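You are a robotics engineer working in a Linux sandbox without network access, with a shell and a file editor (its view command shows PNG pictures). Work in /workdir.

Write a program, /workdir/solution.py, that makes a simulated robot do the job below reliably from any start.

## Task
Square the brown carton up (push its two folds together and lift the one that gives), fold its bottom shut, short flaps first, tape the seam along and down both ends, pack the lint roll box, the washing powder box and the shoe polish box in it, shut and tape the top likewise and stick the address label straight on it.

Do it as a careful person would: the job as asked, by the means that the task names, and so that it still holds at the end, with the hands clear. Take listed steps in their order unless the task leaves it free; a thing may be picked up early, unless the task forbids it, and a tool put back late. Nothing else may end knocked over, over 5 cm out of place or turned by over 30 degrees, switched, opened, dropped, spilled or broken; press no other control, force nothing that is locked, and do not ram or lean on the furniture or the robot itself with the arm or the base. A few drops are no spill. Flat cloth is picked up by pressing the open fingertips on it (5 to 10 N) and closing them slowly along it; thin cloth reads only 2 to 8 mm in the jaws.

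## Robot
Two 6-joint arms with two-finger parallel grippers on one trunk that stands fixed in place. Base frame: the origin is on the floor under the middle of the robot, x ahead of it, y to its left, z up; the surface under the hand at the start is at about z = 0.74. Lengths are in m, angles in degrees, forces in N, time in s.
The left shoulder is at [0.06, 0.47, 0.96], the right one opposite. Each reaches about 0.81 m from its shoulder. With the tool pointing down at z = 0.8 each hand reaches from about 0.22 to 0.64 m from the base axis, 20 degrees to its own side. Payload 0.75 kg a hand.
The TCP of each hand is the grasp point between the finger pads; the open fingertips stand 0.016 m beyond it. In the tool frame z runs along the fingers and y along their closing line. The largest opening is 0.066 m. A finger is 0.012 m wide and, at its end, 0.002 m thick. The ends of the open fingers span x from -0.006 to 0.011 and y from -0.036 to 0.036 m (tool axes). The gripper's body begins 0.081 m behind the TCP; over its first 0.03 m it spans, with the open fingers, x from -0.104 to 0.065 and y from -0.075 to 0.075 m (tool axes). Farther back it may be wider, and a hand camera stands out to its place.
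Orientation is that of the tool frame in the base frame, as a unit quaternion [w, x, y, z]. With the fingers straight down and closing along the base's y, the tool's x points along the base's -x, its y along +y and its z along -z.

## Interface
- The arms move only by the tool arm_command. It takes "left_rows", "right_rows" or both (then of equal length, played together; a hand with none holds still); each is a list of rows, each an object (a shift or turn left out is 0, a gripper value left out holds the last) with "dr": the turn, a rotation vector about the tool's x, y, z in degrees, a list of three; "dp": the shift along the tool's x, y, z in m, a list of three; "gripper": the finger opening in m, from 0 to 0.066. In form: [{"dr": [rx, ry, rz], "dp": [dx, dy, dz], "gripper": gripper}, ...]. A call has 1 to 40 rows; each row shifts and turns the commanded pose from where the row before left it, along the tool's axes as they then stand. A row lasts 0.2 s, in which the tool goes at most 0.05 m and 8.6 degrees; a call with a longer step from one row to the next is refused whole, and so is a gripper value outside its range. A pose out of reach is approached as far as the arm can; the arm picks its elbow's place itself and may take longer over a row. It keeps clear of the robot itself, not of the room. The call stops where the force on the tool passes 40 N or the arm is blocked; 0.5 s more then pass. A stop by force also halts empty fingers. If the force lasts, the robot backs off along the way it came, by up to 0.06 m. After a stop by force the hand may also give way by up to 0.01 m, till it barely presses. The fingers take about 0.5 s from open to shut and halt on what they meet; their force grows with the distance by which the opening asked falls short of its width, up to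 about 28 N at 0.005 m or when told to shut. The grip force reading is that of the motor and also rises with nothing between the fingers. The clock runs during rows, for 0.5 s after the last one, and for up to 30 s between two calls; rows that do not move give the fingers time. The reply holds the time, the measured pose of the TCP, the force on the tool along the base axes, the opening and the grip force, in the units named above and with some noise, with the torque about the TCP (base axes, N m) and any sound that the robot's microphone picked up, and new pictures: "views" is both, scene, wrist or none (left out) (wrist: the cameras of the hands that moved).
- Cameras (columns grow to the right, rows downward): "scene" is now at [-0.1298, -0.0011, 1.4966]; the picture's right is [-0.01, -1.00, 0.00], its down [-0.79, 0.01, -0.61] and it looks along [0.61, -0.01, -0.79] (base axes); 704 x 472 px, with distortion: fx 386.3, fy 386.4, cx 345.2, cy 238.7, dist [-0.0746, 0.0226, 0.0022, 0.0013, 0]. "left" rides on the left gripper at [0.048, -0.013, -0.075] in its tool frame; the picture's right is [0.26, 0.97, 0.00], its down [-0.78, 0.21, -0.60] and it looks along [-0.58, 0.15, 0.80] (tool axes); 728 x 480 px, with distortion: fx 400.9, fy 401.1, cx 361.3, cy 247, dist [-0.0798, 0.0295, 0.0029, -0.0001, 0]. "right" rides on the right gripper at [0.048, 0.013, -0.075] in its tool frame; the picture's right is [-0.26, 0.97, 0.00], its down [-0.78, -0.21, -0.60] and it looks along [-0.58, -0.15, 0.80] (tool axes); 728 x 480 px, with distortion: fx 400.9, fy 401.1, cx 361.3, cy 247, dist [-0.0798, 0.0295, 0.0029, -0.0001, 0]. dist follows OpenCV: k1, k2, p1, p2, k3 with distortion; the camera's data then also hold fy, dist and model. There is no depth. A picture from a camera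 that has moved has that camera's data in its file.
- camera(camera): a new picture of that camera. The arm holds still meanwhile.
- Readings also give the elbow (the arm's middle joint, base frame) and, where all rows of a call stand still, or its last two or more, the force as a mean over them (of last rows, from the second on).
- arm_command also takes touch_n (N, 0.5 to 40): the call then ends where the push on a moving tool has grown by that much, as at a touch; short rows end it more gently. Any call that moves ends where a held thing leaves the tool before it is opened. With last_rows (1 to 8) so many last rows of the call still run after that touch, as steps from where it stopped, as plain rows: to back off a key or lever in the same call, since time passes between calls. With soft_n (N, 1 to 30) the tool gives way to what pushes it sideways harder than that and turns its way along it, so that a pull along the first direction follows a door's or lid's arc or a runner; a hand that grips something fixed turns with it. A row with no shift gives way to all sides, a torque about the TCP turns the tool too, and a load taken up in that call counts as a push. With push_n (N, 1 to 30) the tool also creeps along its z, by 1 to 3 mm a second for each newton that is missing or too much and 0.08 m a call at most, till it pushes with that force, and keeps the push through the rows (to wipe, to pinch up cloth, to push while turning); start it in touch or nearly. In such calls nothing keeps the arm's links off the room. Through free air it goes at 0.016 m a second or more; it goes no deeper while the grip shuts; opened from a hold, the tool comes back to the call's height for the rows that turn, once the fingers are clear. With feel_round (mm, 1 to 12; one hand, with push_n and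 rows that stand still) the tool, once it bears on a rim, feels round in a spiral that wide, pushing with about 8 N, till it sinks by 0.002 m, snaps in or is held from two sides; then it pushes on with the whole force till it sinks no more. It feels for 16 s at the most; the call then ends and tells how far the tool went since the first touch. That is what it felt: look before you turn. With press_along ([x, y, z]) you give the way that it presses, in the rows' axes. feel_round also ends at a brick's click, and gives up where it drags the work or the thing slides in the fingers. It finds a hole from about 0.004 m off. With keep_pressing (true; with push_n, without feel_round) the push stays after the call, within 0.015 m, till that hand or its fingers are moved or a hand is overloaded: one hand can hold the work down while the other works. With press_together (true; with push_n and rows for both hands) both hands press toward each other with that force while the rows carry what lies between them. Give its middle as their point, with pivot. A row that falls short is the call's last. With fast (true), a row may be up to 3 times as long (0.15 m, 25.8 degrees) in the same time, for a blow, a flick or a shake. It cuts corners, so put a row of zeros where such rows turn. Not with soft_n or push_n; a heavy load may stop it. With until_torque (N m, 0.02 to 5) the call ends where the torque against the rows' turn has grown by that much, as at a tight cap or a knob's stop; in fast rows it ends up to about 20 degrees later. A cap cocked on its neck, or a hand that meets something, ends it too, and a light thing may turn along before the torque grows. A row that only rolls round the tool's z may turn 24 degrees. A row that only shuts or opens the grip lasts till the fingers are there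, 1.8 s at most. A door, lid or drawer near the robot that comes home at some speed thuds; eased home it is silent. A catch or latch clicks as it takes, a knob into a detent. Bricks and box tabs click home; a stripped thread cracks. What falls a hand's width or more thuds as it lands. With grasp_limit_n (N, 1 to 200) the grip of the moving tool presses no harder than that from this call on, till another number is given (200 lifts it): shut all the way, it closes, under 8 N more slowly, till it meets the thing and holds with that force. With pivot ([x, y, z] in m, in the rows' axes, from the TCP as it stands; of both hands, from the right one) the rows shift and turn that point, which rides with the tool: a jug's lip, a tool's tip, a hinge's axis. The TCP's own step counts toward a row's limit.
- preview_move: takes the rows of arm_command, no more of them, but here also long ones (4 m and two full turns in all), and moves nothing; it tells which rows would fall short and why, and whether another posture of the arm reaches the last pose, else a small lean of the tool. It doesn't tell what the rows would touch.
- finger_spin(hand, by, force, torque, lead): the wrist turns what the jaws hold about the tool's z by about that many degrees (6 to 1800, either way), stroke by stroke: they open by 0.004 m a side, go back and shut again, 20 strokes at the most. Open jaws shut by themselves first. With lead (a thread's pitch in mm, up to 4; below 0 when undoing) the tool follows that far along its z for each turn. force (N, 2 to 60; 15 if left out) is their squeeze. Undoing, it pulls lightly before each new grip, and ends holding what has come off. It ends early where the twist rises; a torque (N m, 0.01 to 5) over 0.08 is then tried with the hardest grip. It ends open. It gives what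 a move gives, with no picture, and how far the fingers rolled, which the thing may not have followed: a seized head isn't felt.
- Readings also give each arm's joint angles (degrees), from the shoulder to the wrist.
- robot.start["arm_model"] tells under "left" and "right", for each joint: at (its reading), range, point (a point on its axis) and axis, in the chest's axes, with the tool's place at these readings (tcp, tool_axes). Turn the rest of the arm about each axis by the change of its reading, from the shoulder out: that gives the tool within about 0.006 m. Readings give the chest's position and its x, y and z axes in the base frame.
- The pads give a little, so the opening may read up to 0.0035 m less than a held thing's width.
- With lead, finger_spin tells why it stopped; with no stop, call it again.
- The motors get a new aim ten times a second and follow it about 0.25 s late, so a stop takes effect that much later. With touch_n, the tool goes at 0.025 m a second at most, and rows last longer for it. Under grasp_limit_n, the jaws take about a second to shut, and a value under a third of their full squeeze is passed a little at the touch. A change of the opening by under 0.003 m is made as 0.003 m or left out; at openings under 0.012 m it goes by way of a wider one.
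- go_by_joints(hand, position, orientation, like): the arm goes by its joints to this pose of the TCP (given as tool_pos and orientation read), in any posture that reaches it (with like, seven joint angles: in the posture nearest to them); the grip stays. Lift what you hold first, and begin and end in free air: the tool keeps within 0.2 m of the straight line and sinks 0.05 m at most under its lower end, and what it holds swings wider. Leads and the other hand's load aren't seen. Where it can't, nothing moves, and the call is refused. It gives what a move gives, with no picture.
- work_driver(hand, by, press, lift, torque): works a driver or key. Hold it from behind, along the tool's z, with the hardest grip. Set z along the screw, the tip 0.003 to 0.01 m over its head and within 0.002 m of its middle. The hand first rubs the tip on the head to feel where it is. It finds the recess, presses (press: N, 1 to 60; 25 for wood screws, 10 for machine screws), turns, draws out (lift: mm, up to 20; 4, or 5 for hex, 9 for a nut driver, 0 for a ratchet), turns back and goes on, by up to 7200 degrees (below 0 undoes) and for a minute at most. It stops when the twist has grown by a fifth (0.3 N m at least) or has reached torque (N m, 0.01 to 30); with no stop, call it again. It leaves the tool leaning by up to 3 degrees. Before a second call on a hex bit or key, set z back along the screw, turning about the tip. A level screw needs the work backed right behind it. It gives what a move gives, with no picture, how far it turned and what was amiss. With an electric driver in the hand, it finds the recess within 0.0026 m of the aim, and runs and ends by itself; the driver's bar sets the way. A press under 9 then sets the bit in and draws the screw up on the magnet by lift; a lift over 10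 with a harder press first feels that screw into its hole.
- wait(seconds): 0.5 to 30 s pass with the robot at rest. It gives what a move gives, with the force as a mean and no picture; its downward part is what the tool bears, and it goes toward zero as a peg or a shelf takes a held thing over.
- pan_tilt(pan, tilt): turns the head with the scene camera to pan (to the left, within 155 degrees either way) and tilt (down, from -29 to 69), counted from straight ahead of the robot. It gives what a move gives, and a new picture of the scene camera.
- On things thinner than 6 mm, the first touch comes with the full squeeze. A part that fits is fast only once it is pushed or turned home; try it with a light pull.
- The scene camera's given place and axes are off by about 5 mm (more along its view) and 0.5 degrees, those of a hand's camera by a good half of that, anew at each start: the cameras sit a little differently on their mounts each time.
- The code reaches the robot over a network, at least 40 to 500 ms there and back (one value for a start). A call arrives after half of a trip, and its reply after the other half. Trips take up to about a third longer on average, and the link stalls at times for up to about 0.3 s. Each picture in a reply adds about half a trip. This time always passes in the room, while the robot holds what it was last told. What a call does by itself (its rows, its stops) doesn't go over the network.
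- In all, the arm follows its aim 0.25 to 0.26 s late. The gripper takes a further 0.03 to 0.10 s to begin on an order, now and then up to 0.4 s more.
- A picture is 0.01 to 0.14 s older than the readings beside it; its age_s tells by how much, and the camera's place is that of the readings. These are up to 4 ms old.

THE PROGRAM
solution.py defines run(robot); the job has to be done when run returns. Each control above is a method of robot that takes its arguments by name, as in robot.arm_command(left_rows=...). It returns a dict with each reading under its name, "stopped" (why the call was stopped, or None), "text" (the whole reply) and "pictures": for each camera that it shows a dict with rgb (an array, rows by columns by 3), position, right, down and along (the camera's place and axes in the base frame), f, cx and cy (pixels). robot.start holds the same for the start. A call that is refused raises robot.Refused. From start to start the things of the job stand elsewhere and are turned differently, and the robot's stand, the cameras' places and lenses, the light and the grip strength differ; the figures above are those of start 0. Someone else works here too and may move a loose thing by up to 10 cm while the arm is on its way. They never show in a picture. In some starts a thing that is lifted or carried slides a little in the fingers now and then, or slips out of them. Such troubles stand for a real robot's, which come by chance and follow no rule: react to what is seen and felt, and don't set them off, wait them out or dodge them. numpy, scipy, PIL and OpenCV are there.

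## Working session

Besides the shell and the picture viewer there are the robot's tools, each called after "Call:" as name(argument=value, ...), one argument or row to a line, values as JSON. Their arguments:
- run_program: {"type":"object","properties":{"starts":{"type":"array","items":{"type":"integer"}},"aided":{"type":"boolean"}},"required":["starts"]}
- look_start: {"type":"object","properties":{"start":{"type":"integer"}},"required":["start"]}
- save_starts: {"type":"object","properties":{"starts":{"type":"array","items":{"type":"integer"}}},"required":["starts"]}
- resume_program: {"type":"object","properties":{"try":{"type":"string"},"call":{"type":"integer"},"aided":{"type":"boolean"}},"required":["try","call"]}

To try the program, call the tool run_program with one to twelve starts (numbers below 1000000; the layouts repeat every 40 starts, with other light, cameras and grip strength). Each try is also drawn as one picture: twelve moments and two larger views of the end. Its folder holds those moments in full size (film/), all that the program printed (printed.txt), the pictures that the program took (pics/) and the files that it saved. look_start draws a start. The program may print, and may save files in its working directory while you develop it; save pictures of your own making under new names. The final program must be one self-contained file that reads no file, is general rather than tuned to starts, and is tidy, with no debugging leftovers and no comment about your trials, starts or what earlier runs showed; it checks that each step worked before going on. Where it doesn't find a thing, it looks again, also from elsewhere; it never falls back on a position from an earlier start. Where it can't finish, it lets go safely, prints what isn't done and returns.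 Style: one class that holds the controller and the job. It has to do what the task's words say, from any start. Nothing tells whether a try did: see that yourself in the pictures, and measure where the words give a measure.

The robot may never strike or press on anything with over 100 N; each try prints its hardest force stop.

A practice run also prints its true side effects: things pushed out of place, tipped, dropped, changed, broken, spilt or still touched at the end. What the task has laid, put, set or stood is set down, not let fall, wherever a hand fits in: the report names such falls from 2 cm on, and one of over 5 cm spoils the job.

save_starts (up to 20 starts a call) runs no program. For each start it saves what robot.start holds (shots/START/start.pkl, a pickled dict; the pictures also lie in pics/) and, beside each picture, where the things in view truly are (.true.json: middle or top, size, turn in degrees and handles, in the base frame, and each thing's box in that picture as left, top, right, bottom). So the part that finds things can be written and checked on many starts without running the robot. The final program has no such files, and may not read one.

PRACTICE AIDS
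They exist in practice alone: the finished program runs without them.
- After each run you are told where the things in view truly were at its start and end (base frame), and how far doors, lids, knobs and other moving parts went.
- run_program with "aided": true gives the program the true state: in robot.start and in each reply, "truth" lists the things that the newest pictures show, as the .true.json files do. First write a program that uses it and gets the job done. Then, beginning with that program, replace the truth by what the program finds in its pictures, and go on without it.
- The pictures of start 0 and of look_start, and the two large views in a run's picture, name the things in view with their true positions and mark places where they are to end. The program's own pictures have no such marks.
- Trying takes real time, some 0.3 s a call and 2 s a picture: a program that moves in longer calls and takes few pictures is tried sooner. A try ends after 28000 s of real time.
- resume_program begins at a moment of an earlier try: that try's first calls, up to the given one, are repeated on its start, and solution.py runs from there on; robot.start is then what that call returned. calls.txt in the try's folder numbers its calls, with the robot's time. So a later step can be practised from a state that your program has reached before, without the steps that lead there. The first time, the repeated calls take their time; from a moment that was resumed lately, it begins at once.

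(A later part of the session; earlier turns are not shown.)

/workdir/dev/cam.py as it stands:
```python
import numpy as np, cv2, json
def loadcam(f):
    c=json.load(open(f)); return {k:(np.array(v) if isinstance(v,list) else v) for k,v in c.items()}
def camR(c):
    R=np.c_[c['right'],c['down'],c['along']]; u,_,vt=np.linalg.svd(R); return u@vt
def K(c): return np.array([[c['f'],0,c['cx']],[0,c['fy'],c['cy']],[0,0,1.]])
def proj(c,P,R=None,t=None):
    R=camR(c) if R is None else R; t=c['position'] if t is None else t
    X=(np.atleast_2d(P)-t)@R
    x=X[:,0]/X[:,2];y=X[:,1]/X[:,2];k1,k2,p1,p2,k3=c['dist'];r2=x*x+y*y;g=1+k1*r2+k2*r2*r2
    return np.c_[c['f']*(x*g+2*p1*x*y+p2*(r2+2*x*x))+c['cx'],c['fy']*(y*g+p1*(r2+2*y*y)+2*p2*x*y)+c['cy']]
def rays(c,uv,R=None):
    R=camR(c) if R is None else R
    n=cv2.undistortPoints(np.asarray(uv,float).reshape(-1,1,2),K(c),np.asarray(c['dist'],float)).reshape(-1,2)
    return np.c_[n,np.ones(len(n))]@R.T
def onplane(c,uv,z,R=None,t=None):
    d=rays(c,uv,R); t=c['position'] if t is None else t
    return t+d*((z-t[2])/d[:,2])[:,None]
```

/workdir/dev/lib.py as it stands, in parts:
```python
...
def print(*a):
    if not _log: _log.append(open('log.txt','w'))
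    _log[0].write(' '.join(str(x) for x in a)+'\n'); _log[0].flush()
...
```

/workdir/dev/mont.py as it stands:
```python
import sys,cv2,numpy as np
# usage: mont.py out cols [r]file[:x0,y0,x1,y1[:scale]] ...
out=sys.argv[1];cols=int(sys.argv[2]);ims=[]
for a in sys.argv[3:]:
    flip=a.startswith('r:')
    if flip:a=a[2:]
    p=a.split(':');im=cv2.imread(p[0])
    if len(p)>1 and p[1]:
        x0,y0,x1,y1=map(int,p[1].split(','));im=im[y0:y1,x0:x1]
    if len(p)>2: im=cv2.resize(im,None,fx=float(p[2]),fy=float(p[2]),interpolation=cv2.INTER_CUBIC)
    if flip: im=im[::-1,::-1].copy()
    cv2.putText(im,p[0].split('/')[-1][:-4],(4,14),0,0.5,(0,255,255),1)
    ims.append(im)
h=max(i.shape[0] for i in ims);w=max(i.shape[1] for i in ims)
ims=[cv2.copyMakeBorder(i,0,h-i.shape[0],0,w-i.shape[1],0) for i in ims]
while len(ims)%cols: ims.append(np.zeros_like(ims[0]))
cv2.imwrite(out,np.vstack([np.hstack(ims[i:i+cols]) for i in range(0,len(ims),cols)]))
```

View /workdir/tmp/m.png

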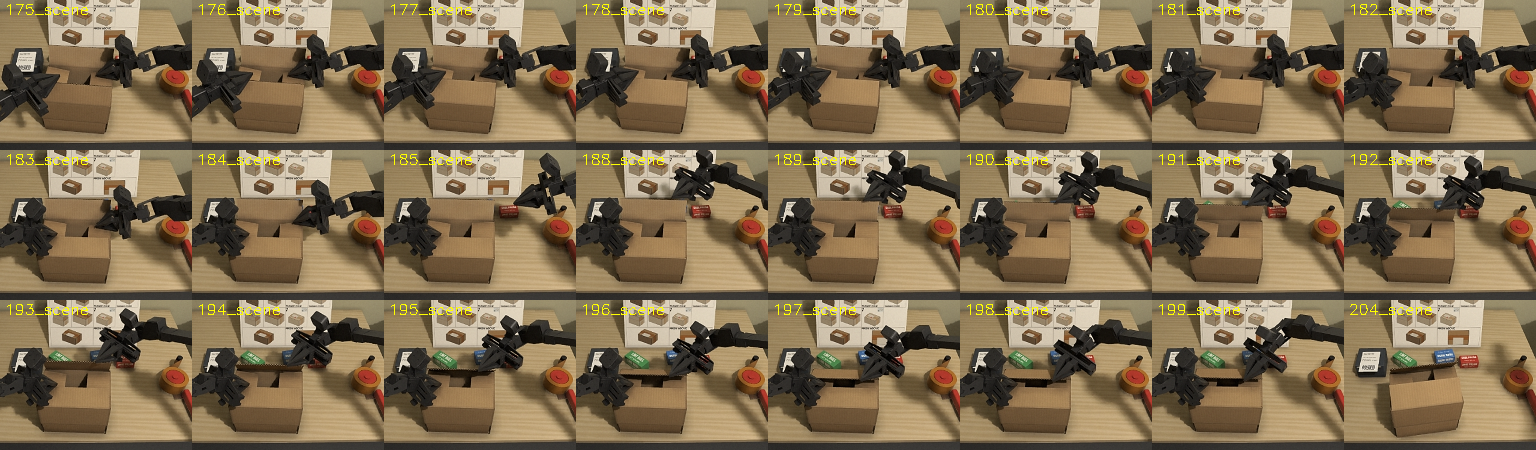

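```bash
cd /workdir; ls; ls dev runs | head -100; cat dev/lib.py; cat solution.py
```

```text
dev
pics
runs
shots
solution.py
start0
tmp
dev:
__pycache__
base0.py
cam.py
hgrid.py
kin.py
lay.py
lib.py
mont.py
show.sh
topview.py

runs:
003_start0
004_start0
005_start0
006_start0
007_start0
008_start0
009_start0
010_start0
011_start0
012_start0
013_start0
014_start0
015_start0
016_start0
017_start0
018_start0
019_start0
020_start0
021_start0
022_start0
023_start0
024_start0
025_start0
026_start0
027_start0
028_start0
029_start0
030_start0
031_start0
032_start0
033_start0
034_start0
035_start0
036_start0
037_start0
038_start0
039_start0
040_start0
041_start0
042_start0
043_start0
044_start0
045_start0
046_start0
047_start0
048_start0
049_start0
050_start0
051_start0
052_start0
053_start0
import sys,pickle,re
sys.path.insert(0,'/workdir/dev')
import numpy as np, cv2
from kin import *
from cam import *
np.set_printoptions(precision=4, suppress=True, linewidth=200)
def q2R(q): return Rot.from_quat([q[1],q[2],q[3],q[0]]).as_matrix()
def R2q(R):
    q=Rot.from_matrix(R).as_quat(); return [float(q[3]),float(q[0]),float(q[1]),float(q[2])]
def rv(R): return np.degrees(Rot.from_matrix(R).as_rotvec())
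def fromrv(v): return Rot.from_rotvec(np.radians(v)).as_matrix()
DOWN=np.diag([-1.,1,-1]); Z=np.array([0,0,1.]); X=np.array([1.,0,0]); Y=np.array([0,1.,0])
A=lambda *a: np.array(a,float)
HANDS=('left','right')
_log=[]
def print(*a):
    if not _log: _log.append(open('log.txt','w'))
    _log[0].write(' '.join(str(x) for x in a)+'\n'); _log[0].flush()
class Dev:
    def __init__(s,robot,resume=None):
        s.robot=robot; s.r=robot.start; s.n=0; s.rec=[]; s.log={}; s.truth={}; s.v={}
        s.cmd={h:s.pose(h) for h in HANDS}
        if resume:
            log=pickle.load(open(f'/workdir/runs/{resume[0]}/state.pkl','rb'))
            s.log={k:v for k,v in log.items() if k<=resume[1]}; s.n=resume[1]; s.cmd,s.truth,s.v=pickle.loads(s.log[s.n])
        s.take(s.r,0)
    def pose(s,h): return np.array(s.r[h+'_tool_pos']),q2R(s.r[h+'_orientation'])
    def q(s,h): return np.delete(s.r[h+'_joint angles'],2)
    def take(s,r,inc=1):
        s.n+=inc
        if 'left_tool_pos' in r: s.r=r
        if r.get('pictures'):
            for t in r.get('truth') or []: s.truth[t['name'].replace('brown carton ','')]=t
        s.rec.append((s.n,dict(s.cmd),{k:v for k,v in r.items() if k not in ('pictures','text')},list(r.get('pictures') or []))); pickle.dump(s.rec,open('rec.pkl','wb'))
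        s.save()
    def save(s):
        s.log[s.n]=pickle.dumps((s.cmd,s.truth,s.v)); pickle.dump(s.log,open('state.pkl','wb'))
    def show(s,hs):
        for h in hs:
            p,R=s.pose(h)
            print(f'#{s.n} {h[0]}',p,'lag',np.round((s.cmd[h][0]-p)*1000,1),np.round(rv(s.cmd[h][1]@R.T),1),'F',s.r[h+'_force'],'w',s.r[h+'_width'],'q',s.q(h).round().astype(int))
        x=[l for l in s.r['text'].split('\n') if not re.match(r'(time|left_|right_|chest|head pan|(left|right) joints allow|stops so)',l)]
        if x: print('    ',[re.sub(r'; the commanded.*|: the force on the tool changed.*','',l) for l in x])
    def go(s,left=None,right=None,v=0.03,w=7,gl=None,gr=None,hold=0,quiet=False,**kw):
        """left/right: (p,R) or list of them (same length)"""
        W={h:(x if isinstance(x,list) else [x]) for h,x in (('left',left),('right',right)) if x is not None}
        G={'left':gl,'right':gr}
        for h in HANDS:
            if G[h] is not None and h not in W: W[h]=[s.cmd[h]]*max([len(x) for x in W.values()]+[1])
        P={h:[s.cmd[h]] for h in W}
        for k in range(len(next(iter(W.values())))):
            n=1
            for h in W:
                p0,R0=P[h][-1];p1,R1=W[h][k]
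                n=max(n,int(np.ceil(np.linalg.norm(p1-p0)/v-1e-6)),int(np.ceil(np.linalg.norm(rv(R0.T@R1))/w-1e-6)))
            for h in W:
                p0,R0=P[h][-1];p1,R1=W[h][k];d=rv(R0.T@R1)
                P[h]+=[(p0+(np.array(p1)-p0)*(i+1)/n,R0@fromrv(d*(i+1)/n)) for i in range(n)]
        Q={h:iknear(h,*s.cmd[h],s.q(h)) for h in W}; i=1
        while i<len(P[h]):
            Qn={g:iknear(g,*P[g][i],Q[g]) if Q[g] is not None else None for g in W}
            big=max([np.abs(Qn[g]-Q[g]).max() for g in W if Qn[g] is not None]+[0])
            if big>10 and max(np.linalg.norm(P[g][i][0]-P[g][i-1][0])+np.linalg.norm(P[g][i][1]-P[g][i-1][1])*.1 for g in W)>3e-4:
                for g in W:
                    (p0,R0),(p1,R1)=P[g][i-1],P[g][i]; P[g].insert(i,((p0+p1)/2,R0@fromrv(rv(R0.T@R1)/2)))
            else: Q=Qn; i+=1
        for h in W: P[h]+=[P[h][-1]]*hold
        N=len(P[h])-1
        for a in range(0,N,40):
            b=min(N,a+40); args={}
            for h in W:
                rows=[]
                for i in range(a,b):
                    (p0,R0),(p1,R1)=P[h][i],P[h][i+1]
                    row={'dp':(R0.T@(p1-p0)).tolist(),'dr':rv(R0.T@R1).tolist()}
                    if G[h] is not None: row['gripper']=G[h]
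                    rows.append(row)
                args[h+'_rows']=rows
            k=dict(kw)
            if b<N: k.pop('views',None)
            r=s.robot.arm_command(**args,**k); s.r=r
            m=re.search(r'stopped in row (\d+)',r['stopped'] or '')
            for h in W:
                p,R=s.pose(h)
                if m and 'row\'s line' in r['stopped']:
                    i=a+int(m.group(1)); (p0,R0),(p1,R1)=P[h][i-1],P[h][i]; d=p1-p0
                    t=(p-p0)@d/(d@d) if d@d>1e-12 else 0
                    s.cmd[h]=(p0+t*d,R0@fromrv(rv(R0.T@R1)*np.clip(t,0,1)))
                elif r['stopped'] or 'out of reach' in r['text'] or 'push_n' in kw or 'soft_n' in kw: s.cmd[h]=(p,R)
                else: s.cmd[h]=P[h][b]
            s.take(r)
            if not quiet or r['stopped']: s.show(W)
            if r['stopped']: return False
        return True
    def joints(s,h,p,R,like=None):
        k={} if like is None else {'like':[float(x) for x in np.insert(like,2,0)]}
        r=s.robot.go_by_joints(hand=h,position=[float(x) for x in p],orientation=R2q(R),**k); s.r=r; s.cmd[h]=(np.array(p),R); s.take(r); s.show([h])
    def best(s,h,p,R):
        return max(ik(h,p,R),key=lambda q:-abs(q[3])-abs(q[5])*.5-1000*(margin(q)<0))
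    def jgo(s,h,p,R,q=None,**k):
        q=s.best(h,p,R) if q is None else q; q0=iknear(h,*s.cmd[h],s.q(h)); n=int(np.abs(q-q0).max()/5)+2
        print('jgo',h,q0.round(),q.round())
        return s.go(**{h:[fk(h,q0+(q-q0)*(i+1)/n)[:2] for i in range(n)]},v=0.045,w=8.4,**k)
    def rel(s,h,d,**k):
        p,R=s.cmd[h]; return s.go(**{h:(p+np.array(d),R)},**k)
    def look(s,cam='scene',say=True):
        r=s.robot.camera(camera=cam); s.take(r)
        if say: s.say(r.get('truth') or [])
        return r['pictures'][cam]
    def say(s,T,names=None):
        o=[]
        for t in T:
            n=t['name'].replace('brown carton ','')
            if 'now' in t: o.append(''.join(w[0] if i!=1 or w=='wall' else w[0].upper() for i,w in enumerate(n.replace('back','Kback').split()[:2]))+f"={t['now']:.1f}")
            elif n in ('brown carton','inside') or n in (names or s.v.get('say',())): o.append(f"{n}:{t.get('centre',t.get('top'))} y{t['yaw']} t{t.get('tilt')}")
        print(f'#{s.n} T',' '.join(sorted(o)))
    def head(s,pan,tilt):
        r=s.robot.pan_tilt(pan=pan,tilt=tilt); s.take(r); return r['pictures']['scene']
    def touch(s,h,d,n=6,v=0.003):
        d=np.array(d,float); goal=s.cmd[h][0]+d; u=unit(d); last=None
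        for i in range(6):
            p,R=s.cmd[h]
            if (goal-p)@u<0.0005 or s.go(**{h:(goal,R)},v=v,touch_n=n): return False
            now=s.pose(h)[0]@u
            if last is not None and now-last<0.0015: return True
            last=now
    KQ=A(1.25,4.6,4.0,1.0,1.6,0.2)
    def loaded(s,h,p,R,F,tip=A(0,0,0)):
        """command that makes the tool at (p,R) exert F at tool point tip"""
        q=iknear(h,p,R,s.q(h)); F=np.array(F,float)
        P,R2,_,_=fk(h,q+jac(h,q).T@np.r_[F,np.cross(R@tip,F)]/s.KQ)
        return P,R2
def at(p,R,tip=A(0.0,0,0.016)): return (np.array(p)-R@tip,R)
def sn(a): return np.sin(np.radians(a))
def cs(a): return np.cos(np.radians(a))
ROLLER=A(0.1415,-0.0505,0); GRIP=A(-0.059,-0.017,-0.005)
def gunR(az,beta):
    u=A(cs(az),sn(az),0); Y0=np.cross(u,Z)
    return np.c_[-cs(beta)*Z-sn(beta)*Y0,-sn(beta)*Z+cs(beta)*Y0,-u]
def gunpose(p,az,beta,g=40,pt=ROLLER):
    G=gunR(az,beta); return np.array(p)+G@(GRIP-pt),G@rot('y',-g)@DOWN
def sqpose(c,M,h,tilt,roll,gap,tip=A(0.0025,0,0.016)):
    """hand h on the end wall of a carton with centre c, axes M (x,y=long axis,z); roll: direction the hand leans to, from M z toward -M x"""
    s=SG[h]; up=M@A(-sn(roll),0,cs(roll)); n=M[:,1]*s
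    R=frame(n*cs(tilt)-up*sn(tilt),x=-up)
    return at(c-n*gap,R,tip)
def track(h,poses,q):
    out=[]
    for p,R in poses:
        c=ik(h,p,R)
        if not c: return None
        c=[q+(x-q+180)%360-180 for x in c]; q=min(c,key=lambda x:np.abs(x-q).sum()); out.append(q)
    return np.array(out)
def dense(poses,v=0.02,w=5):
    out=[poses[0]]
    for p1,R1 in poses[1:]:
        p0,R0=out[-1]; d=rv(R0.T@R1); n=int(max(np.linalg.norm(p1-p0)/v,np.linalg.norm(d)/w))+1
        out+=[(p0+(p1-p0)*(i+1)/n,R0@fromrv(d*(i+1)/n)) for i in range(n)]
    return out
def branch(h,poses):
    P=dense(poses); best=None
    for q in ik(h,*P[0]):
        T=track(h,P,q)
        if T is None: continue
        m=min(margin(x) for x in T)
        if best is None or min(m,15)-0.01*abs(q[3])>best[0]: best=(min(m,15)-0.01*abs(q[3]),q,m,T)
    if best is None: print('UNREACHABLE',h,[len(ik(h,*x)) for x in poses]); raise SystemExit
    print('branch',h,best[1].round(),best[3][-1].round(),'margin',round(best[2]),'minq4',np.abs(best[3][:,4]).min().round())
    return best[1]
def begin(d,h,poses,**k): d.jgo(h,*poses[0],q=branch(h,poses),quiet=True,**k)
def park(d,h,**k): d.jgo(h,A(0.3,-SG[h]*0.42,1.1),DOWN,quiet=True,**k)
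def boxframe(d,end='bottom'):
    L,Rr=[np.array(d.truth[n+' '+end+' flap']['pivot']) for n in ('left','right')]
    c=(L+Rr)/2; a=unit((L-Rr)*A(1,1,0)); a*=np.sign(a[1]); return c,np.cross(a,Z),a
def step(d,**k):
    k={'v':0.006,'w':5,**k}
    ok=d.go(quiet=True,views='scene',**k); d.say(d.r['truth']); print('    ',*[(d.r[h+'_force'],((d.cmd[h][0]-d.pose(h)[0])*1000).round().astype(int).tolist(),d.r[h+'_width']) for h in HANDS])
    if not ok: raise SystemExit
import sys; sys.path.insert(0,'/workdir/dev')
from lib import *
def run(robot):
    d=Dev(robot,('051_start0',128))
    def longflap(h,side,t0,s=0.04,y=45):
        c,f,a=boxframe(d); u=a*SG[h]; n=-f*side; K=c-u*(0.11-s)-n*0.076+Z*0.004; g=u*cs(y)+n*sn(y)
        RR=lambda e: frame(g*cs(e)-Z*sn(e),x=-Z)
        Q=lambda t,dz: at(K+(n*sn(t)+Z*cs(t))*0.075+Z*dz,RR(max(t,0)*0.2),A(0.016,0,-0.012))
        return [Q(t0,0.04),Q(t0,-0.01)]+[Q(t,np.interp(t,(10,40),(-0.01,-0.003))) for t in range(t0+10,76,10)]+[at(K+n*r+Z*z,RR(e),A(0.006,0,0.014)) for r,z,e in ((0.066,0.008,25),(0.058,-0.008,35))]
    P=longflap('left',-1,0)
    d.rel('left',(0,0.1,0.04),gl=0,quiet=True)
    begin(d,'left',P)
    for l in P[1:]: step(d,left=l)
    c,f,a=boxframe(d)
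    p,R=d.cmd['right']; step(d,right=(p+Z*0.025-a*0.01,R)); step(d,right=(p+Z*0.11-a*0.09,R),v=0.02)
    P=longflap('right',1,-16)
    begin(d,'right',P)
    for r in P[1:]: step(d,right=r)
    d.go(left=(d.cmd['left'][0]+A(0,0.02,0.1),d.cmd['left'][1]),right=(d.cmd['right'][0]+A(0,-0.02,0.1),d.cmd['right'][1]),v=0.01,quiet=True)
    park(d,'left'); park(d,'right'); d.look()
```

```bash
cd /workdir; cat dev/kin.py dev/cam.py dev/show.sh dev/lay.py; cat runs/053_start0/calls.txt | tail -40
```

```text
import numpy as np
from scipy.spatial.transform import Rotation as Rot
def unit(v):
    v=np.asarray(v,float); return v/np.linalg.norm(v)
def rot(ax,deg):
    ax={'x':[1,0,0],'y':[0,1,0],'z':[0,0,1]}[ax] if isinstance(ax,str) else ax
    return Rot.from_rotvec(unit(ax)*np.radians(deg)).as_matrix()
SG={'left':-1,'right':1}
LIM=np.array([[-175,175],[-104,70],[2,178],[-175,175],[-105,126],[-175,175]],float)
UP=np.hypot(0.06,0.3); OFF=np.degrees(np.arctan2(0.06,0.3)); FORE=0.3; HAND=0.1998
def fk(h,q):
    s=SG[h]; S=np.array([0.06,-s*0.47,0.96])
    R=rot('z',s*q[0])@rot('y',q[1]); E=S+R@[0.06,0,0.3]
    R=R@rot('y',q[2]); W=E+R@[0,0,FORE]
    R=R@rot('z',s*q[3])@rot('y',q[4])@rot('z',s*q[5])
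    return W+R[:,2]*HAND,R,E,W
def ik(h,p,R):
    s=SG[h]; S=np.array([0.06,-s*0.47,0.96])
    W=np.asarray(p)-R[:,2]*HAND-S
    d=np.linalg.norm(W); 
    if d>UP+FORE-1e-4: return []
    yaw=np.degrees(np.arctan2(W[1],W[0])); r=np.hypot(W[0],W[1])
    a=np.degrees(np.arccos((UP**2+d*d-FORE**2)/(2*UP*d))); b=np.degrees(np.arccos((FORE**2+d*d-UP**2)/(2*FORE*d)))
    th=np.degrees(np.arctan2(r,W[2]))
    q1=th-a-OFF; q2=th+b-q1
    M=(rot('z',yaw)@rot('y',q1+q2)).T@R
    out=[]
    for k in (1,-1):
        q4=k*np.degrees(np.arccos(np.clip(M[2,2],-1,1)))
        q3=np.degrees(np.arctan2(k*M[1,2],k*M[0,2])); q5=np.degrees(np.arctan2(k*M[2,1],-k*M[2,0]))
        out.append(np.array([s*yaw,q1,q2,s*q3,q4,s*q5]))
    return out
def margin(q): return float(np.min(np.minimum(q-LIM[:,0],LIM[:,1]-q)))
def frame(z,x=None,y=None):
    z=unit(z)
    if x is not None:
        x=unit(np.asarray(x,float)-z*np.dot(x,z)); y=np.cross(z,x)
    else:
        y=unit(np.asarray(y,float)-z*np.dot(y,z)); x=np.cross(y,z)
    return np.c_[x,y,z]
if __name__=='__main__':
    np.set_printoptions(precision=4,suppress=True)
    for h,q,p,o in [('right',[33.4,22.3,105.6,-11.5,56.8,119.9],[0.4054,-0.2827,0.834],[0.07,0.639,0.764,-0.059]),('left',[45.6,20.4,119.3,-59.9,28.0,97.6],[0.4208,0.2181,0.8263],[0.295,-0.006,0.955,0.0]),('left',[50.37,7.67,80.38,.07,92.91,50.12],[0.3123,0.1653,1.0598],[-0.005,0.002,1.0,0.006])]:
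        P,R,E,W=fk(h,q); print(P-p,Rot.from_matrix(R).as_quat()[[3,0,1,2]],o,ik(h,P,R))
def jac(h,q):
    s=SG[h]; S=np.array([0.06,-s*0.47,0.96]); P,R,E,W=fk(h,q)
    R1=rot('z',s*q[0]); R3=R1@rot('y',q[1]+q[2]); R4=R3@rot('z',s*q[3])
    ax=[s*R1[:,2],R1[:,1],R1[:,1],s*R3[:,2],R4[:,1],s*R[:,2]]; pt=[S,S,E,W,W,W]
    return np.array([np.r_[np.cross(a,P-p),a] for a,p in zip(ax,pt)]).T
def iknear(h,p,R,q):
    c=ik(h,p,R)
    return min(c,key=lambda x:np.abs(x-q).sum()) if c else None
import numpy as np, cv2, json
def loadcam(f):
    c=json.load(open(f)); return {k:(np.array(v) if isinstance(v,list) else v) for k,v in c.items()}
def camR(c):
    R=np.c_[c['right'],c['down'],c['along']]; u,_,vt=np.linalg.svd(R); return u@vt
def K(c): return np.array([[c['f'],0,c['cx']],[0,c['fy'],c['cy']],[0,0,1.]])
def proj(c,P,R=None,t=None):
    R=camR(c) if R is None else R; t=c['position'] if t is None else t
    X=(np.atleast_2d(P)-t)@R
    x=X[:,0]/X[:,2];y=X[:,1]/X[:,2];k1,k2,p1,p2,k3=c['dist'];r2=x*x+y*y;g=1+k1*r2+k2*r2*r2
    return np.c_[c['f']*(x*g+2*p1*x*y+p2*(r2+2*x*x))+c['cx'],c['fy']*(y*g+p1*(r2+2*y*y)+2*p2*x*y)+c['cy']]
def rays(c,uv,R=None):
    R=camR(c) if R is None else R
    n=cv2.undistortPoints(np.asarray(uv,float).reshape(-1,1,2),K(c),np.asarray(c['dist'],float)).reshape(-1,2)
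    return np.c_[n,np.ones(len(n))]@R.T
def onplane(c,uv,z,R=None,t=None):
    d=rays(c,uv,R); t=c['position'] if t is None else t
    return t+d*((z-t[2])/d[:,2])[:,None]
#!/bin/bash
# show.sh n cols crop scale tail : log + montage of last n scene pictures
cd /workdir; R=$(ls -dt runs/* | head -1); echo $R; cat $R/log.txt | tail -${5:-60} | sed -E 's/[fKlr][BT]=-?0\.[0-4] ?//g; s/inside:\[[^]]*\] y[-0-9.]* tNone //; s/brown carton:/C/'
python3 dev/mont.py tmp/m.png ${2:-3} $(ls $R/pics/*_scene.png | grep -v /000_ | tail -${1:-6} | sed "s/\$/:${3:-180,80,560,340}:${4:-1.3}/")
import json,numpy as np,cv2,glob
def things(n):
    o={}
    for c in ('left','right','scene'):
        t=json.load(open(f'/workdir/shots/{n}/pics/000_{c}.true.json'))
        for x in (t if isinstance(t,list) else t['things']): o[x['name']]=x
    return o
def R2(a): a=np.radians(a); return np.array([[np.cos(a),-np.sin(a)],[np.sin(a),np.cos(a)]])
def rect(c,s,yaw): return np.array(c[:2])+np.array([[1,1],[1,-1],[-1,-1],[-1,1]])*np.array(s[:2])/2@R2(yaw).T
if __name__=='__main__':
    S=190; im=np.full((5*150,8*230,3),255,np.uint8)
    for n in range(40):
        o=things(n); ox,oy=(n%8)*230+115,(n//8)*150+148
        px=lambda P:np.round(np.c_[ox-P[:,1]*S,oy-P[:,0]*S]).astype(np.int32)
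        cv2.polylines(im,[px(np.array([[0,-.6],[0,.6],[.77,.6],[.77,-.6]]))],True,(200,200,200))
        for x in (.2,.4,.6): cv2.polylines(im,[px(np.array([[x,-.6],[x,.6]]))],False,(225,225,225))
        cv2.polylines(im,[px(np.array([[0,0],[.77,0]]))],False,(225,225,225))
        c=o['brown carton inside']; C=np.array(c['top'][:2])+R2(c['yaw'])@[0.075,0.045]
        cv2.polylines(im,[px(rect(C,[.37,.25],c['yaw']))],True,(0,100,160),1)
        for k,col in (('lint roll box',(0,160,0)),('washing powder box',(255,0,0)),('shoe polish box',(0,0,255)),('label feeder',(0,0,0)),('address label',(120,120,120)),('red tape gun',(0,140,255))):
            if k in o: cv2.polylines(im,[px(rect(o[k]['centre'],o[k]['size'],o[k]['yaw']))],True,col,1)
        cv2.putText(im,str(n),(ox-110,oy-5),0,.45,(0,0,0))
    cv2.imwrite('/workdir/tmp/lay.png',im)
121 184.0 s arm_command
122 185.2 s arm_command
123 186.5 s arm_command
124 187.6 s arm_command
125 194.2 s arm_command
126 196.1 s arm_command
127 198.2 s arm_command
128 200.6 s arm_command
129 202.1 s arm_command
130 208.3 s arm_command
131 211.2 s arm_command
132 212.6 s arm_command
133 213.8 s arm_command
134 215.1 s arm_command
135 216.4 s arm_command
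136 217.6 s arm_command
137 219.0 s arm_command
138 220.2 s arm_command
139 222.1 s arm_command
140 223.6 s arm_command
141 225.2 s arm_command
142 227.1 s arm_command
143 235.8 s arm_command
144 236.6 s arm_command
145 239.0 s arm_command
146 240.3 s arm_command
147 241.5 s arm_command
148 242.8 s arm_command
149 244.1 s arm_command
150 245.3 s arm_command
151 246.6 s arm_command
152 247.8 s arm_command
153 249.1 s arm_command
154 250.4 s arm_command
155 252.2 s arm_command
156 253.5 s arm_command
157 258.4 s arm_command
158 266.0 s arm_command
159 271.6 s arm_command
160 271.7 s camera
```

```bash
cd /workdir; cat runs/053_start0/log.txt | sed -E 's/[fKlr][BT]=-?0\.[0-4] ?//g; s/inside:\[[^]]*\] y[-0-9.]* tNone //; s/brown carton:/C/' | tail -50; python3 -c "
import json
t=json.load(open('shots/0/pics/000_scene.true.json'))
for x in (t if isinstance(t,list) else t['things']): print(x)
"
```

```text
     ([-2.7, 4.4, 16.5], [3, 2, -17], 0.0) ([-2.1, 0.7, 6.3], [5, -7, -7], 0.0)
#133 T KB=-15.9 KT=2.6 Kw=92.5 C[0.266, 0.018, 0.866] y-96.0 t90 fB=21.5 lB=99.1 lw=87.5 rB=106.8 rw=87.5
     ([-2.0, 3.2, 13.0], [4, 2, -14], 0.0) ([-1.5, 1.1, 8.4], [5, -7, -7], 0.0)
#134 T KB=-15.9 KT=2.6 Kw=92.5 C[0.266, 0.018, 0.866] y-96.0 t90 fB=31.7 lB=99.1 lw=87.5 rB=106.8 rw=87.5
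     ([-1.5, 1.8, 10.3], [3, 3, -11], 0.0) ([-1.2, 1.4, 9.0], [5, -7, -7], 0.0)
#135 T KB=-15.9 KT=2.6 Kw=92.5 C[0.266, 0.018, 0.866] y-96.0 t90 fB=40.6 lB=99.1 lw=87.5 rB=106.8 rw=87.5
     ([-0.6, 0.5, 8.9], [5, 3, -9], 0.0) ([-1.8, 1.7, 10.5], [5, -7, -7], 0.0)
#136 T KB=-15.9 KT=2.5 Kw=92.5 C[0.266, 0.018, 0.866] y-96.0 t90 fB=50.5 lB=99.1 lT=0.5 lw=87.4 rB=106.8 rw=87.4
     ([0.1, -1.0, 8.0], [4, 3, -8], 0.0) ([-1.5, 0.1, 8.9], [5, -7, -7], 0.0)
#137 T KB=-15.9 KT=2.5 Kw=92.6 C[0.266, 0.018, 0.866] y-96.0 t90 fB=62.0 lB=99.1 lT=0.5 lw=87.4 rB=106.8 rw=87.4
     ([-0.5, -0.1, 7.3], [4, 2, -6], 0.0) ([-3.2, 0.2, 8.5], [5, -7, -7], 0.0)
#138 T KB=-15.9 KT=4.8 Kw=92.6 C[0.269, 0.018, 0.866] y-96.0 t90 fB=65.6 fT=-2.4 lB=99.1 lw=87.4 rB=108.4 rw=87.4
     ([-4.3, 6.8, 17.1], [4, 2, -14], 0.0) ([0.1, -0.5, 3.9], [3, -5, -6], 0.0)
#139 T KB=-15.8 KT=-1.4 Kw=92.7 C[0.256, 0.019, 0.866] y-93.0 t90 fB=89.3 fT=5.3 lB=99.1 lT=0.5 lw=87.3 rB=109.4 rw=87.3
     ([5.7, -7.1, 1.5], [-2, 5, -1], 0.0) ([-1.9, 2.4, 7.1], [8, -10, -6], 0.0)
#140 T KB=-15.8 KT=-2.2 Kw=92.7 C[0.254, 0.019, 0.866] y-93.0 t90 fB=90.5 fT=6.2 lB=99.1 lT=0.5 lw=87.3 rB=109.4 rw=87.3
     ([6.0, -4.2, 9.7], [-8, 3, -13], 0.0) ([-4.8, 1.6, 7.3], [10, -10, -6], 0.0)
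#141 T KB=-15.8 KT=-2.7 Kw=92.6 C[0.254, 0.019, 0.866] y-92.0 t90 fB=90.6 fT=6.7 lB=99.1 lT=0.5 lw=87.4 rB=102.8 rw=87.4
     ([1.7, -0.2, 11.0], [-7, 3, -13], 0.0) ([4.3, 3.3, -2.5], [1, -2, 8], 0.0)
#142 T KB=-15.8 KT=-2.7 Kw=92.6 C[0.254, 0.019, 0.866] y-92.0 t90 fB=90.6 fT=6.7 lB=99.1 lT=0.5 lw=87.4 rB=98.8 rw=87.4
     ([2.5, 0.0, 12.5], [-7, 3, -13], 0.0) ([4.2, 2.2, -0.6], [-1, -1, 5], 0.0)
branch right [  29.   49.   53.   87.  103. -103.] [  35.   35.   81.   56.   81. -116.] margin 17 minq4 81.0
jgo right [  25.    1.  116. -111.  -55.   77.] [  29.   49.   53.   87.  103. -103.]
#145 T KB=-15.8 KT=-2.7 Kw=92.6 C[0.254, 0.019, 0.866] y-92.0 t90 fB=90.6 fT=6.7 lB=99.1 lT=0.5 lw=87.4 rB=93.0 rw=87.4
     ([2.3, 0.4, 11.0], [-7, 3, -13], 0.0) ([1.5, -0.6, 1.0], [0, 0, -4], 0.0)
#146 T KB=-10.6 KT=-3.1 Kw=92.6 C[0.253, 0.019, 0.866] y-92.0 t90 fB=90.6 fT=7.1 lB=99.1 lT=0.5 lw=87.4 rB=92.2 rw=87.4
     ([1.0, 2.0, 11.8], [-6, 3, -13], 0.0) ([9.3, 5.8, 3.4], [-4, 1, 2], 0.0)
#147 T KB=-3.2 KT=-3.1 Kw=92.6 C[0.253, 0.019, 0.866] y-93.0 t90 fB=90.5 fT=7.1 lB=99.1 lT=0.5 lw=87.4 rB=91.9 rw=87.4
     ([1.0, 2.5, 11.9], [-6, 3, -13], 0.0) ([9.4, 3.6, 4.2], [-7, 1, 1], 0.0)
#148 T KB=5.3 KT=-3.2 Kw=92.6 C[0.253, 0.019, 0.866] y-93.0 t90 fB=90.5 fT=7.2 lB=99.1 lT=0.5 lw=87.4 rB=91.8 rw=87.4
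     ([1.6, 2.8, 12.5], [-6, 3, -13], 0.0) ([8.4, 1.5, 3.4], [-9, 2, 1], 0.0)
#149 T KB=15.8 KT=-3.2 Kw=92.6 C[0.253, 0.019, 0.866] y-93.0 t90 fB=90.5 fT=7.2 lB=99.1 lT=0.5 lw=87.4 rB=91.8 rw=87.4
     ([1.2, 1.7, 12.4], [-6, 3, -13], 0.0) ([8.3, 2.8, 3.3], [-8, 3, 2], 0.0)
#150 T KB=23.7 KT=-3.2 Kw=92.6 C[0.253, 0.019, 0.866] y-93.0 t90 fB=90.5 fT=7.2 lB=99.1 lT=0.5 lw=87.4 rB=91.8 rw=87.4
     ([1.6, 1.9, 13.0], [-6, 3, -13], 0.0) ([10.0, 1.3, 3.5], [-10, 4, 1], 0.0)
#151 T KB=31.4 KT=-3.2 Kw=92.6 C[0.253, 0.019, 0.866] y-93.0 t90 fB=90.5 fT=7.2 lB=99.1 lT=0.5 lw=87.4 rB=91.8 rw=87.4
     ([1.9, 3.4, 11.5], [-6, 3, -13], 0.0) ([8.1, 0.7, 4.8], [-11, 4, 0], 0.0)
#152 T KB=42.0 KT=-3.2 Kw=92.5 C[0.253, 0.019, 0.866] y-93.0 t90 fB=90.5 fT=7.2 lB=99.1 lT=0.5 lw=87.5 rB=91.8 rw=87.5
     ([1.6, 0.6, 10.8], [-6, 3, -13], 0.0) ([5.4, -0.4, 5.6], [-8, 3, -2], 0.0)
#153 T KB=54.9 KT=-3.2 Kw=92.5 C[0.253, 0.019, 0.866] y-93.0 t90 fB=90.5 fT=7.2 lB=99.1 lT=0.5 lw=87.5 rB=91.8 rw=87.5
     ([2.0, 0.5, 11.6], [-6, 3, -13], 0.0) ([4.9, 0.5, 3.5], [-5, 0, 0], 0.0)
#154 T KB=64.4 KT=-3.2 Kw=92.5 C[0.253, 0.019, 0.866] y-93.0 t90 fB=90.5 fT=7.2 lB=99.1 lT=0.5 lw=87.5 rB=91.8 rw=87.5
     ([1.9, 0.9, 12.2], [-6, 3, -13], 0.0) ([5.2, 1.1, 4.9], [-3, 0, -1], 0.0)
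#155 T KB=64.5 KT=-3.2 Kw=92.6 C[0.253, 0.019, 0.866] y-92.0 t90 fB=90.5 fT=7.2 lB=99.1 lT=0.5 lw=87.4 rB=91.8 rw=87.4
     ([4.5, -2.0, 8.8], [-6, 3, -13], 0.0) ([-4.7, 7.1, 10.3], [20, -19, -12], 0.0)
#156 T KB=64.8 KT=-1.3 Kw=92.6 C[0.256, 0.02, 0.866] y-92.0 t90 fB=90.5 fT=5.5 lB=99.1 lT=0.5 lw=87.4 rB=91.8 rw=87.4
     ([9.0, -5.9, 7.1], [-9, 1, -13], 0.0) ([-11.2, -2.7, 22.6], [22, -20, -27], 0.0)
jgo left [  56.   -8.  123.  158.  -10. -156.] [ 12. -21. 104.  -0.  97.  12.]
jgo right [  33.   27.   76.   54.   90. -105.] [ 12. -21. 104.   0.  97.  12.]
#160 T C[0.257, -0.012, 0.866] y-82.0 t90 fB=53.4 lB=98.9 lT=0.5 lw=87.4 rB=88.4 rw=87.4
{'name': 'brown carton', 'centre': [0.405, 0.005, 0.742], 'size': [0.22, 0.101, 0.004], 'yaw': -90.0, 'tilt': 0, 'foot_top_z': [0.74, 0.743]}
{'name': 'lint roll box', 'centre': [0.595, 0.079, 0.763], 'size': [0.047, 0.105, 0.047], 'yaw': 138.0, 'tilt': 0, 'foot_top_z': [0.74, 0.787], 'box': [296, 175, 337, 214]}
{'name': 'brown carton inside', 'top': [0.36, 0.005, 0.818], 'size': [0.208, 0.138], 'yaw': -90.0}
{'name': 'washing powder box', 'centre': [0.629, -0.098, 0.76], 'size': [0.052, 0.085, 0.04], 'yaw': 10.0, 'tilt': 0, 'foot_top_z': [0.74, 0.78], 'box': [364, 171, 401, 198]}
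{'name': 'shoe polish box', 'centre': [0.6, -0.205, 0.758], 'size': [0.045, 0.08, 0.036], 'yaw': -177.0, 'tilt': 0, 'foot_top_z': [0.74, 0.776], 'box': [406, 181, 440, 203]}
{'name': 'address label', 'centre': [0.55, 0.22, 0.815], 'size': [0.076, 0.114, 0.0], 'yaw': -90.0, 'tilt': 0, 'foot_top_z': [0.814, 0.816], 'box': [239, 177, 275, 211]}
{'name': 'brown carton back bottom flap', 'centre': [0.316, -0.145, 0.751], 'handles': [[0.286, -0.181, 0.751]], 'moves': 'turns', 'axis': [0.0, -1.0, 0.0], 'pivot': [0.354, -0.145, 0.751], 'now': 0.0, 'shut_open': [90.0, 0.0], 'box': [364, 270, 464, 301]}
{'name': 'brown carton back wall', 'centre': [0.405, -0.145, 0.751], 'moves': 'turns', 'axis': [-1.0, 0.0, 0.0], 'pivot': [0.405, -0.255, 0.749], 'now': 178.0, 'shut_open': [90.0, 0.0], 'box': [361, 234, 459, 273]}
{'name': 'brown carton left bottom flap', 'centre': [0.32, 0.04, 0.748], 'handles': [[0.29, 0.016, 0.749]], 'moves': 'turns', 'axis': [0.0, -1.0, 0.03], 'pivot': [0.358, 0.04, 0.748], 'now': 0.0, 'shut_open': [90.0, 0.0], 'box': [298, 270, 363, 302]}
{'name': 'brown carton front bottom flap', 'centre': [0.316, 0.005, 0.742], 'handles': [[0.286, 0.041, 0.742]], 'moves': 'turns', 'axis': [0.0, 1.0, 0.0], 'pivot': [0.354, 0.005, 0.742], 'now': 0.0, 'shut_open': [90.0, 0.0], 'box': [298, 273, 395, 305]}
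{'name': 'brown carton back top flap', 'centre': [0.494, -0.145, 0.751], 'handles': [[0.524, -0.145, 0.751]], 'moves': 'turns', 'axis': [0.0, 1.0, 0.0], 'pivot': [0.456, -0.145, 0.751], 'now': 0.0, 'shut_open': [90.0, 0.0], 'box': [362, 212, 450, 237]}
{'name': 'brown carton left wall', 'centre': [0.405, 0.04, 0.748], 'moves': 'turns', 'axis': [-1.0, 0.0, 0.0], 'pivot': [0.405, -0.035, 0.749], 'now': 2.0, 'shut_open': [90.0, 0.0], 'box': [298, 238, 363, 273]}
{'name': 'brown carton left top flap', 'centre': [0.49, 0.04, 0.748], 'handles': [[0.52, 0.04, 0.748]], 'moves': 'turns', 'axis': [0.0, 1.0, -0.03], 'pivot': [0.452, 0.04, 0.748], 'now': 0.0, 'shut_open': [90.0, 0.0], 'box': [302, 214, 360, 240]}
{'name': 'brown carton front top flap', 'centre': [0.494, 0.005, 0.742], 'handles': [[0.524, 0.005, 0.742]], 'moves': 'turns', 'axis': [0.0, -1.0, 0.0], 'pivot': [0.456, 0.005, 0.742], 'now': 0.0, 'shut_open': [90.0, 0.0], 'box': [359, 216, 363, 238]}
{'name': 'label feeder', 'centre': [0.576, 0.22, 0.777], 'size': [0.12, 0.118, 0.075], 'yaw': -90.0, 'tilt': 0, 'foot_top_z': [0.74, 0.815], 'box': [233, 171, 288, 221]}
{'name': 'red tape gun', 'centre': [0.444, -0.403, 0.769], 'size': [0.307, 0.125, 0.058], 'yaw': 5.0, 'tilt': 0, 'foot_top_z': [0.74, 0.798], 'handles': [[0.352, -0.428, 0.769]], 'box': [479, 180, 552, 290]}
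```

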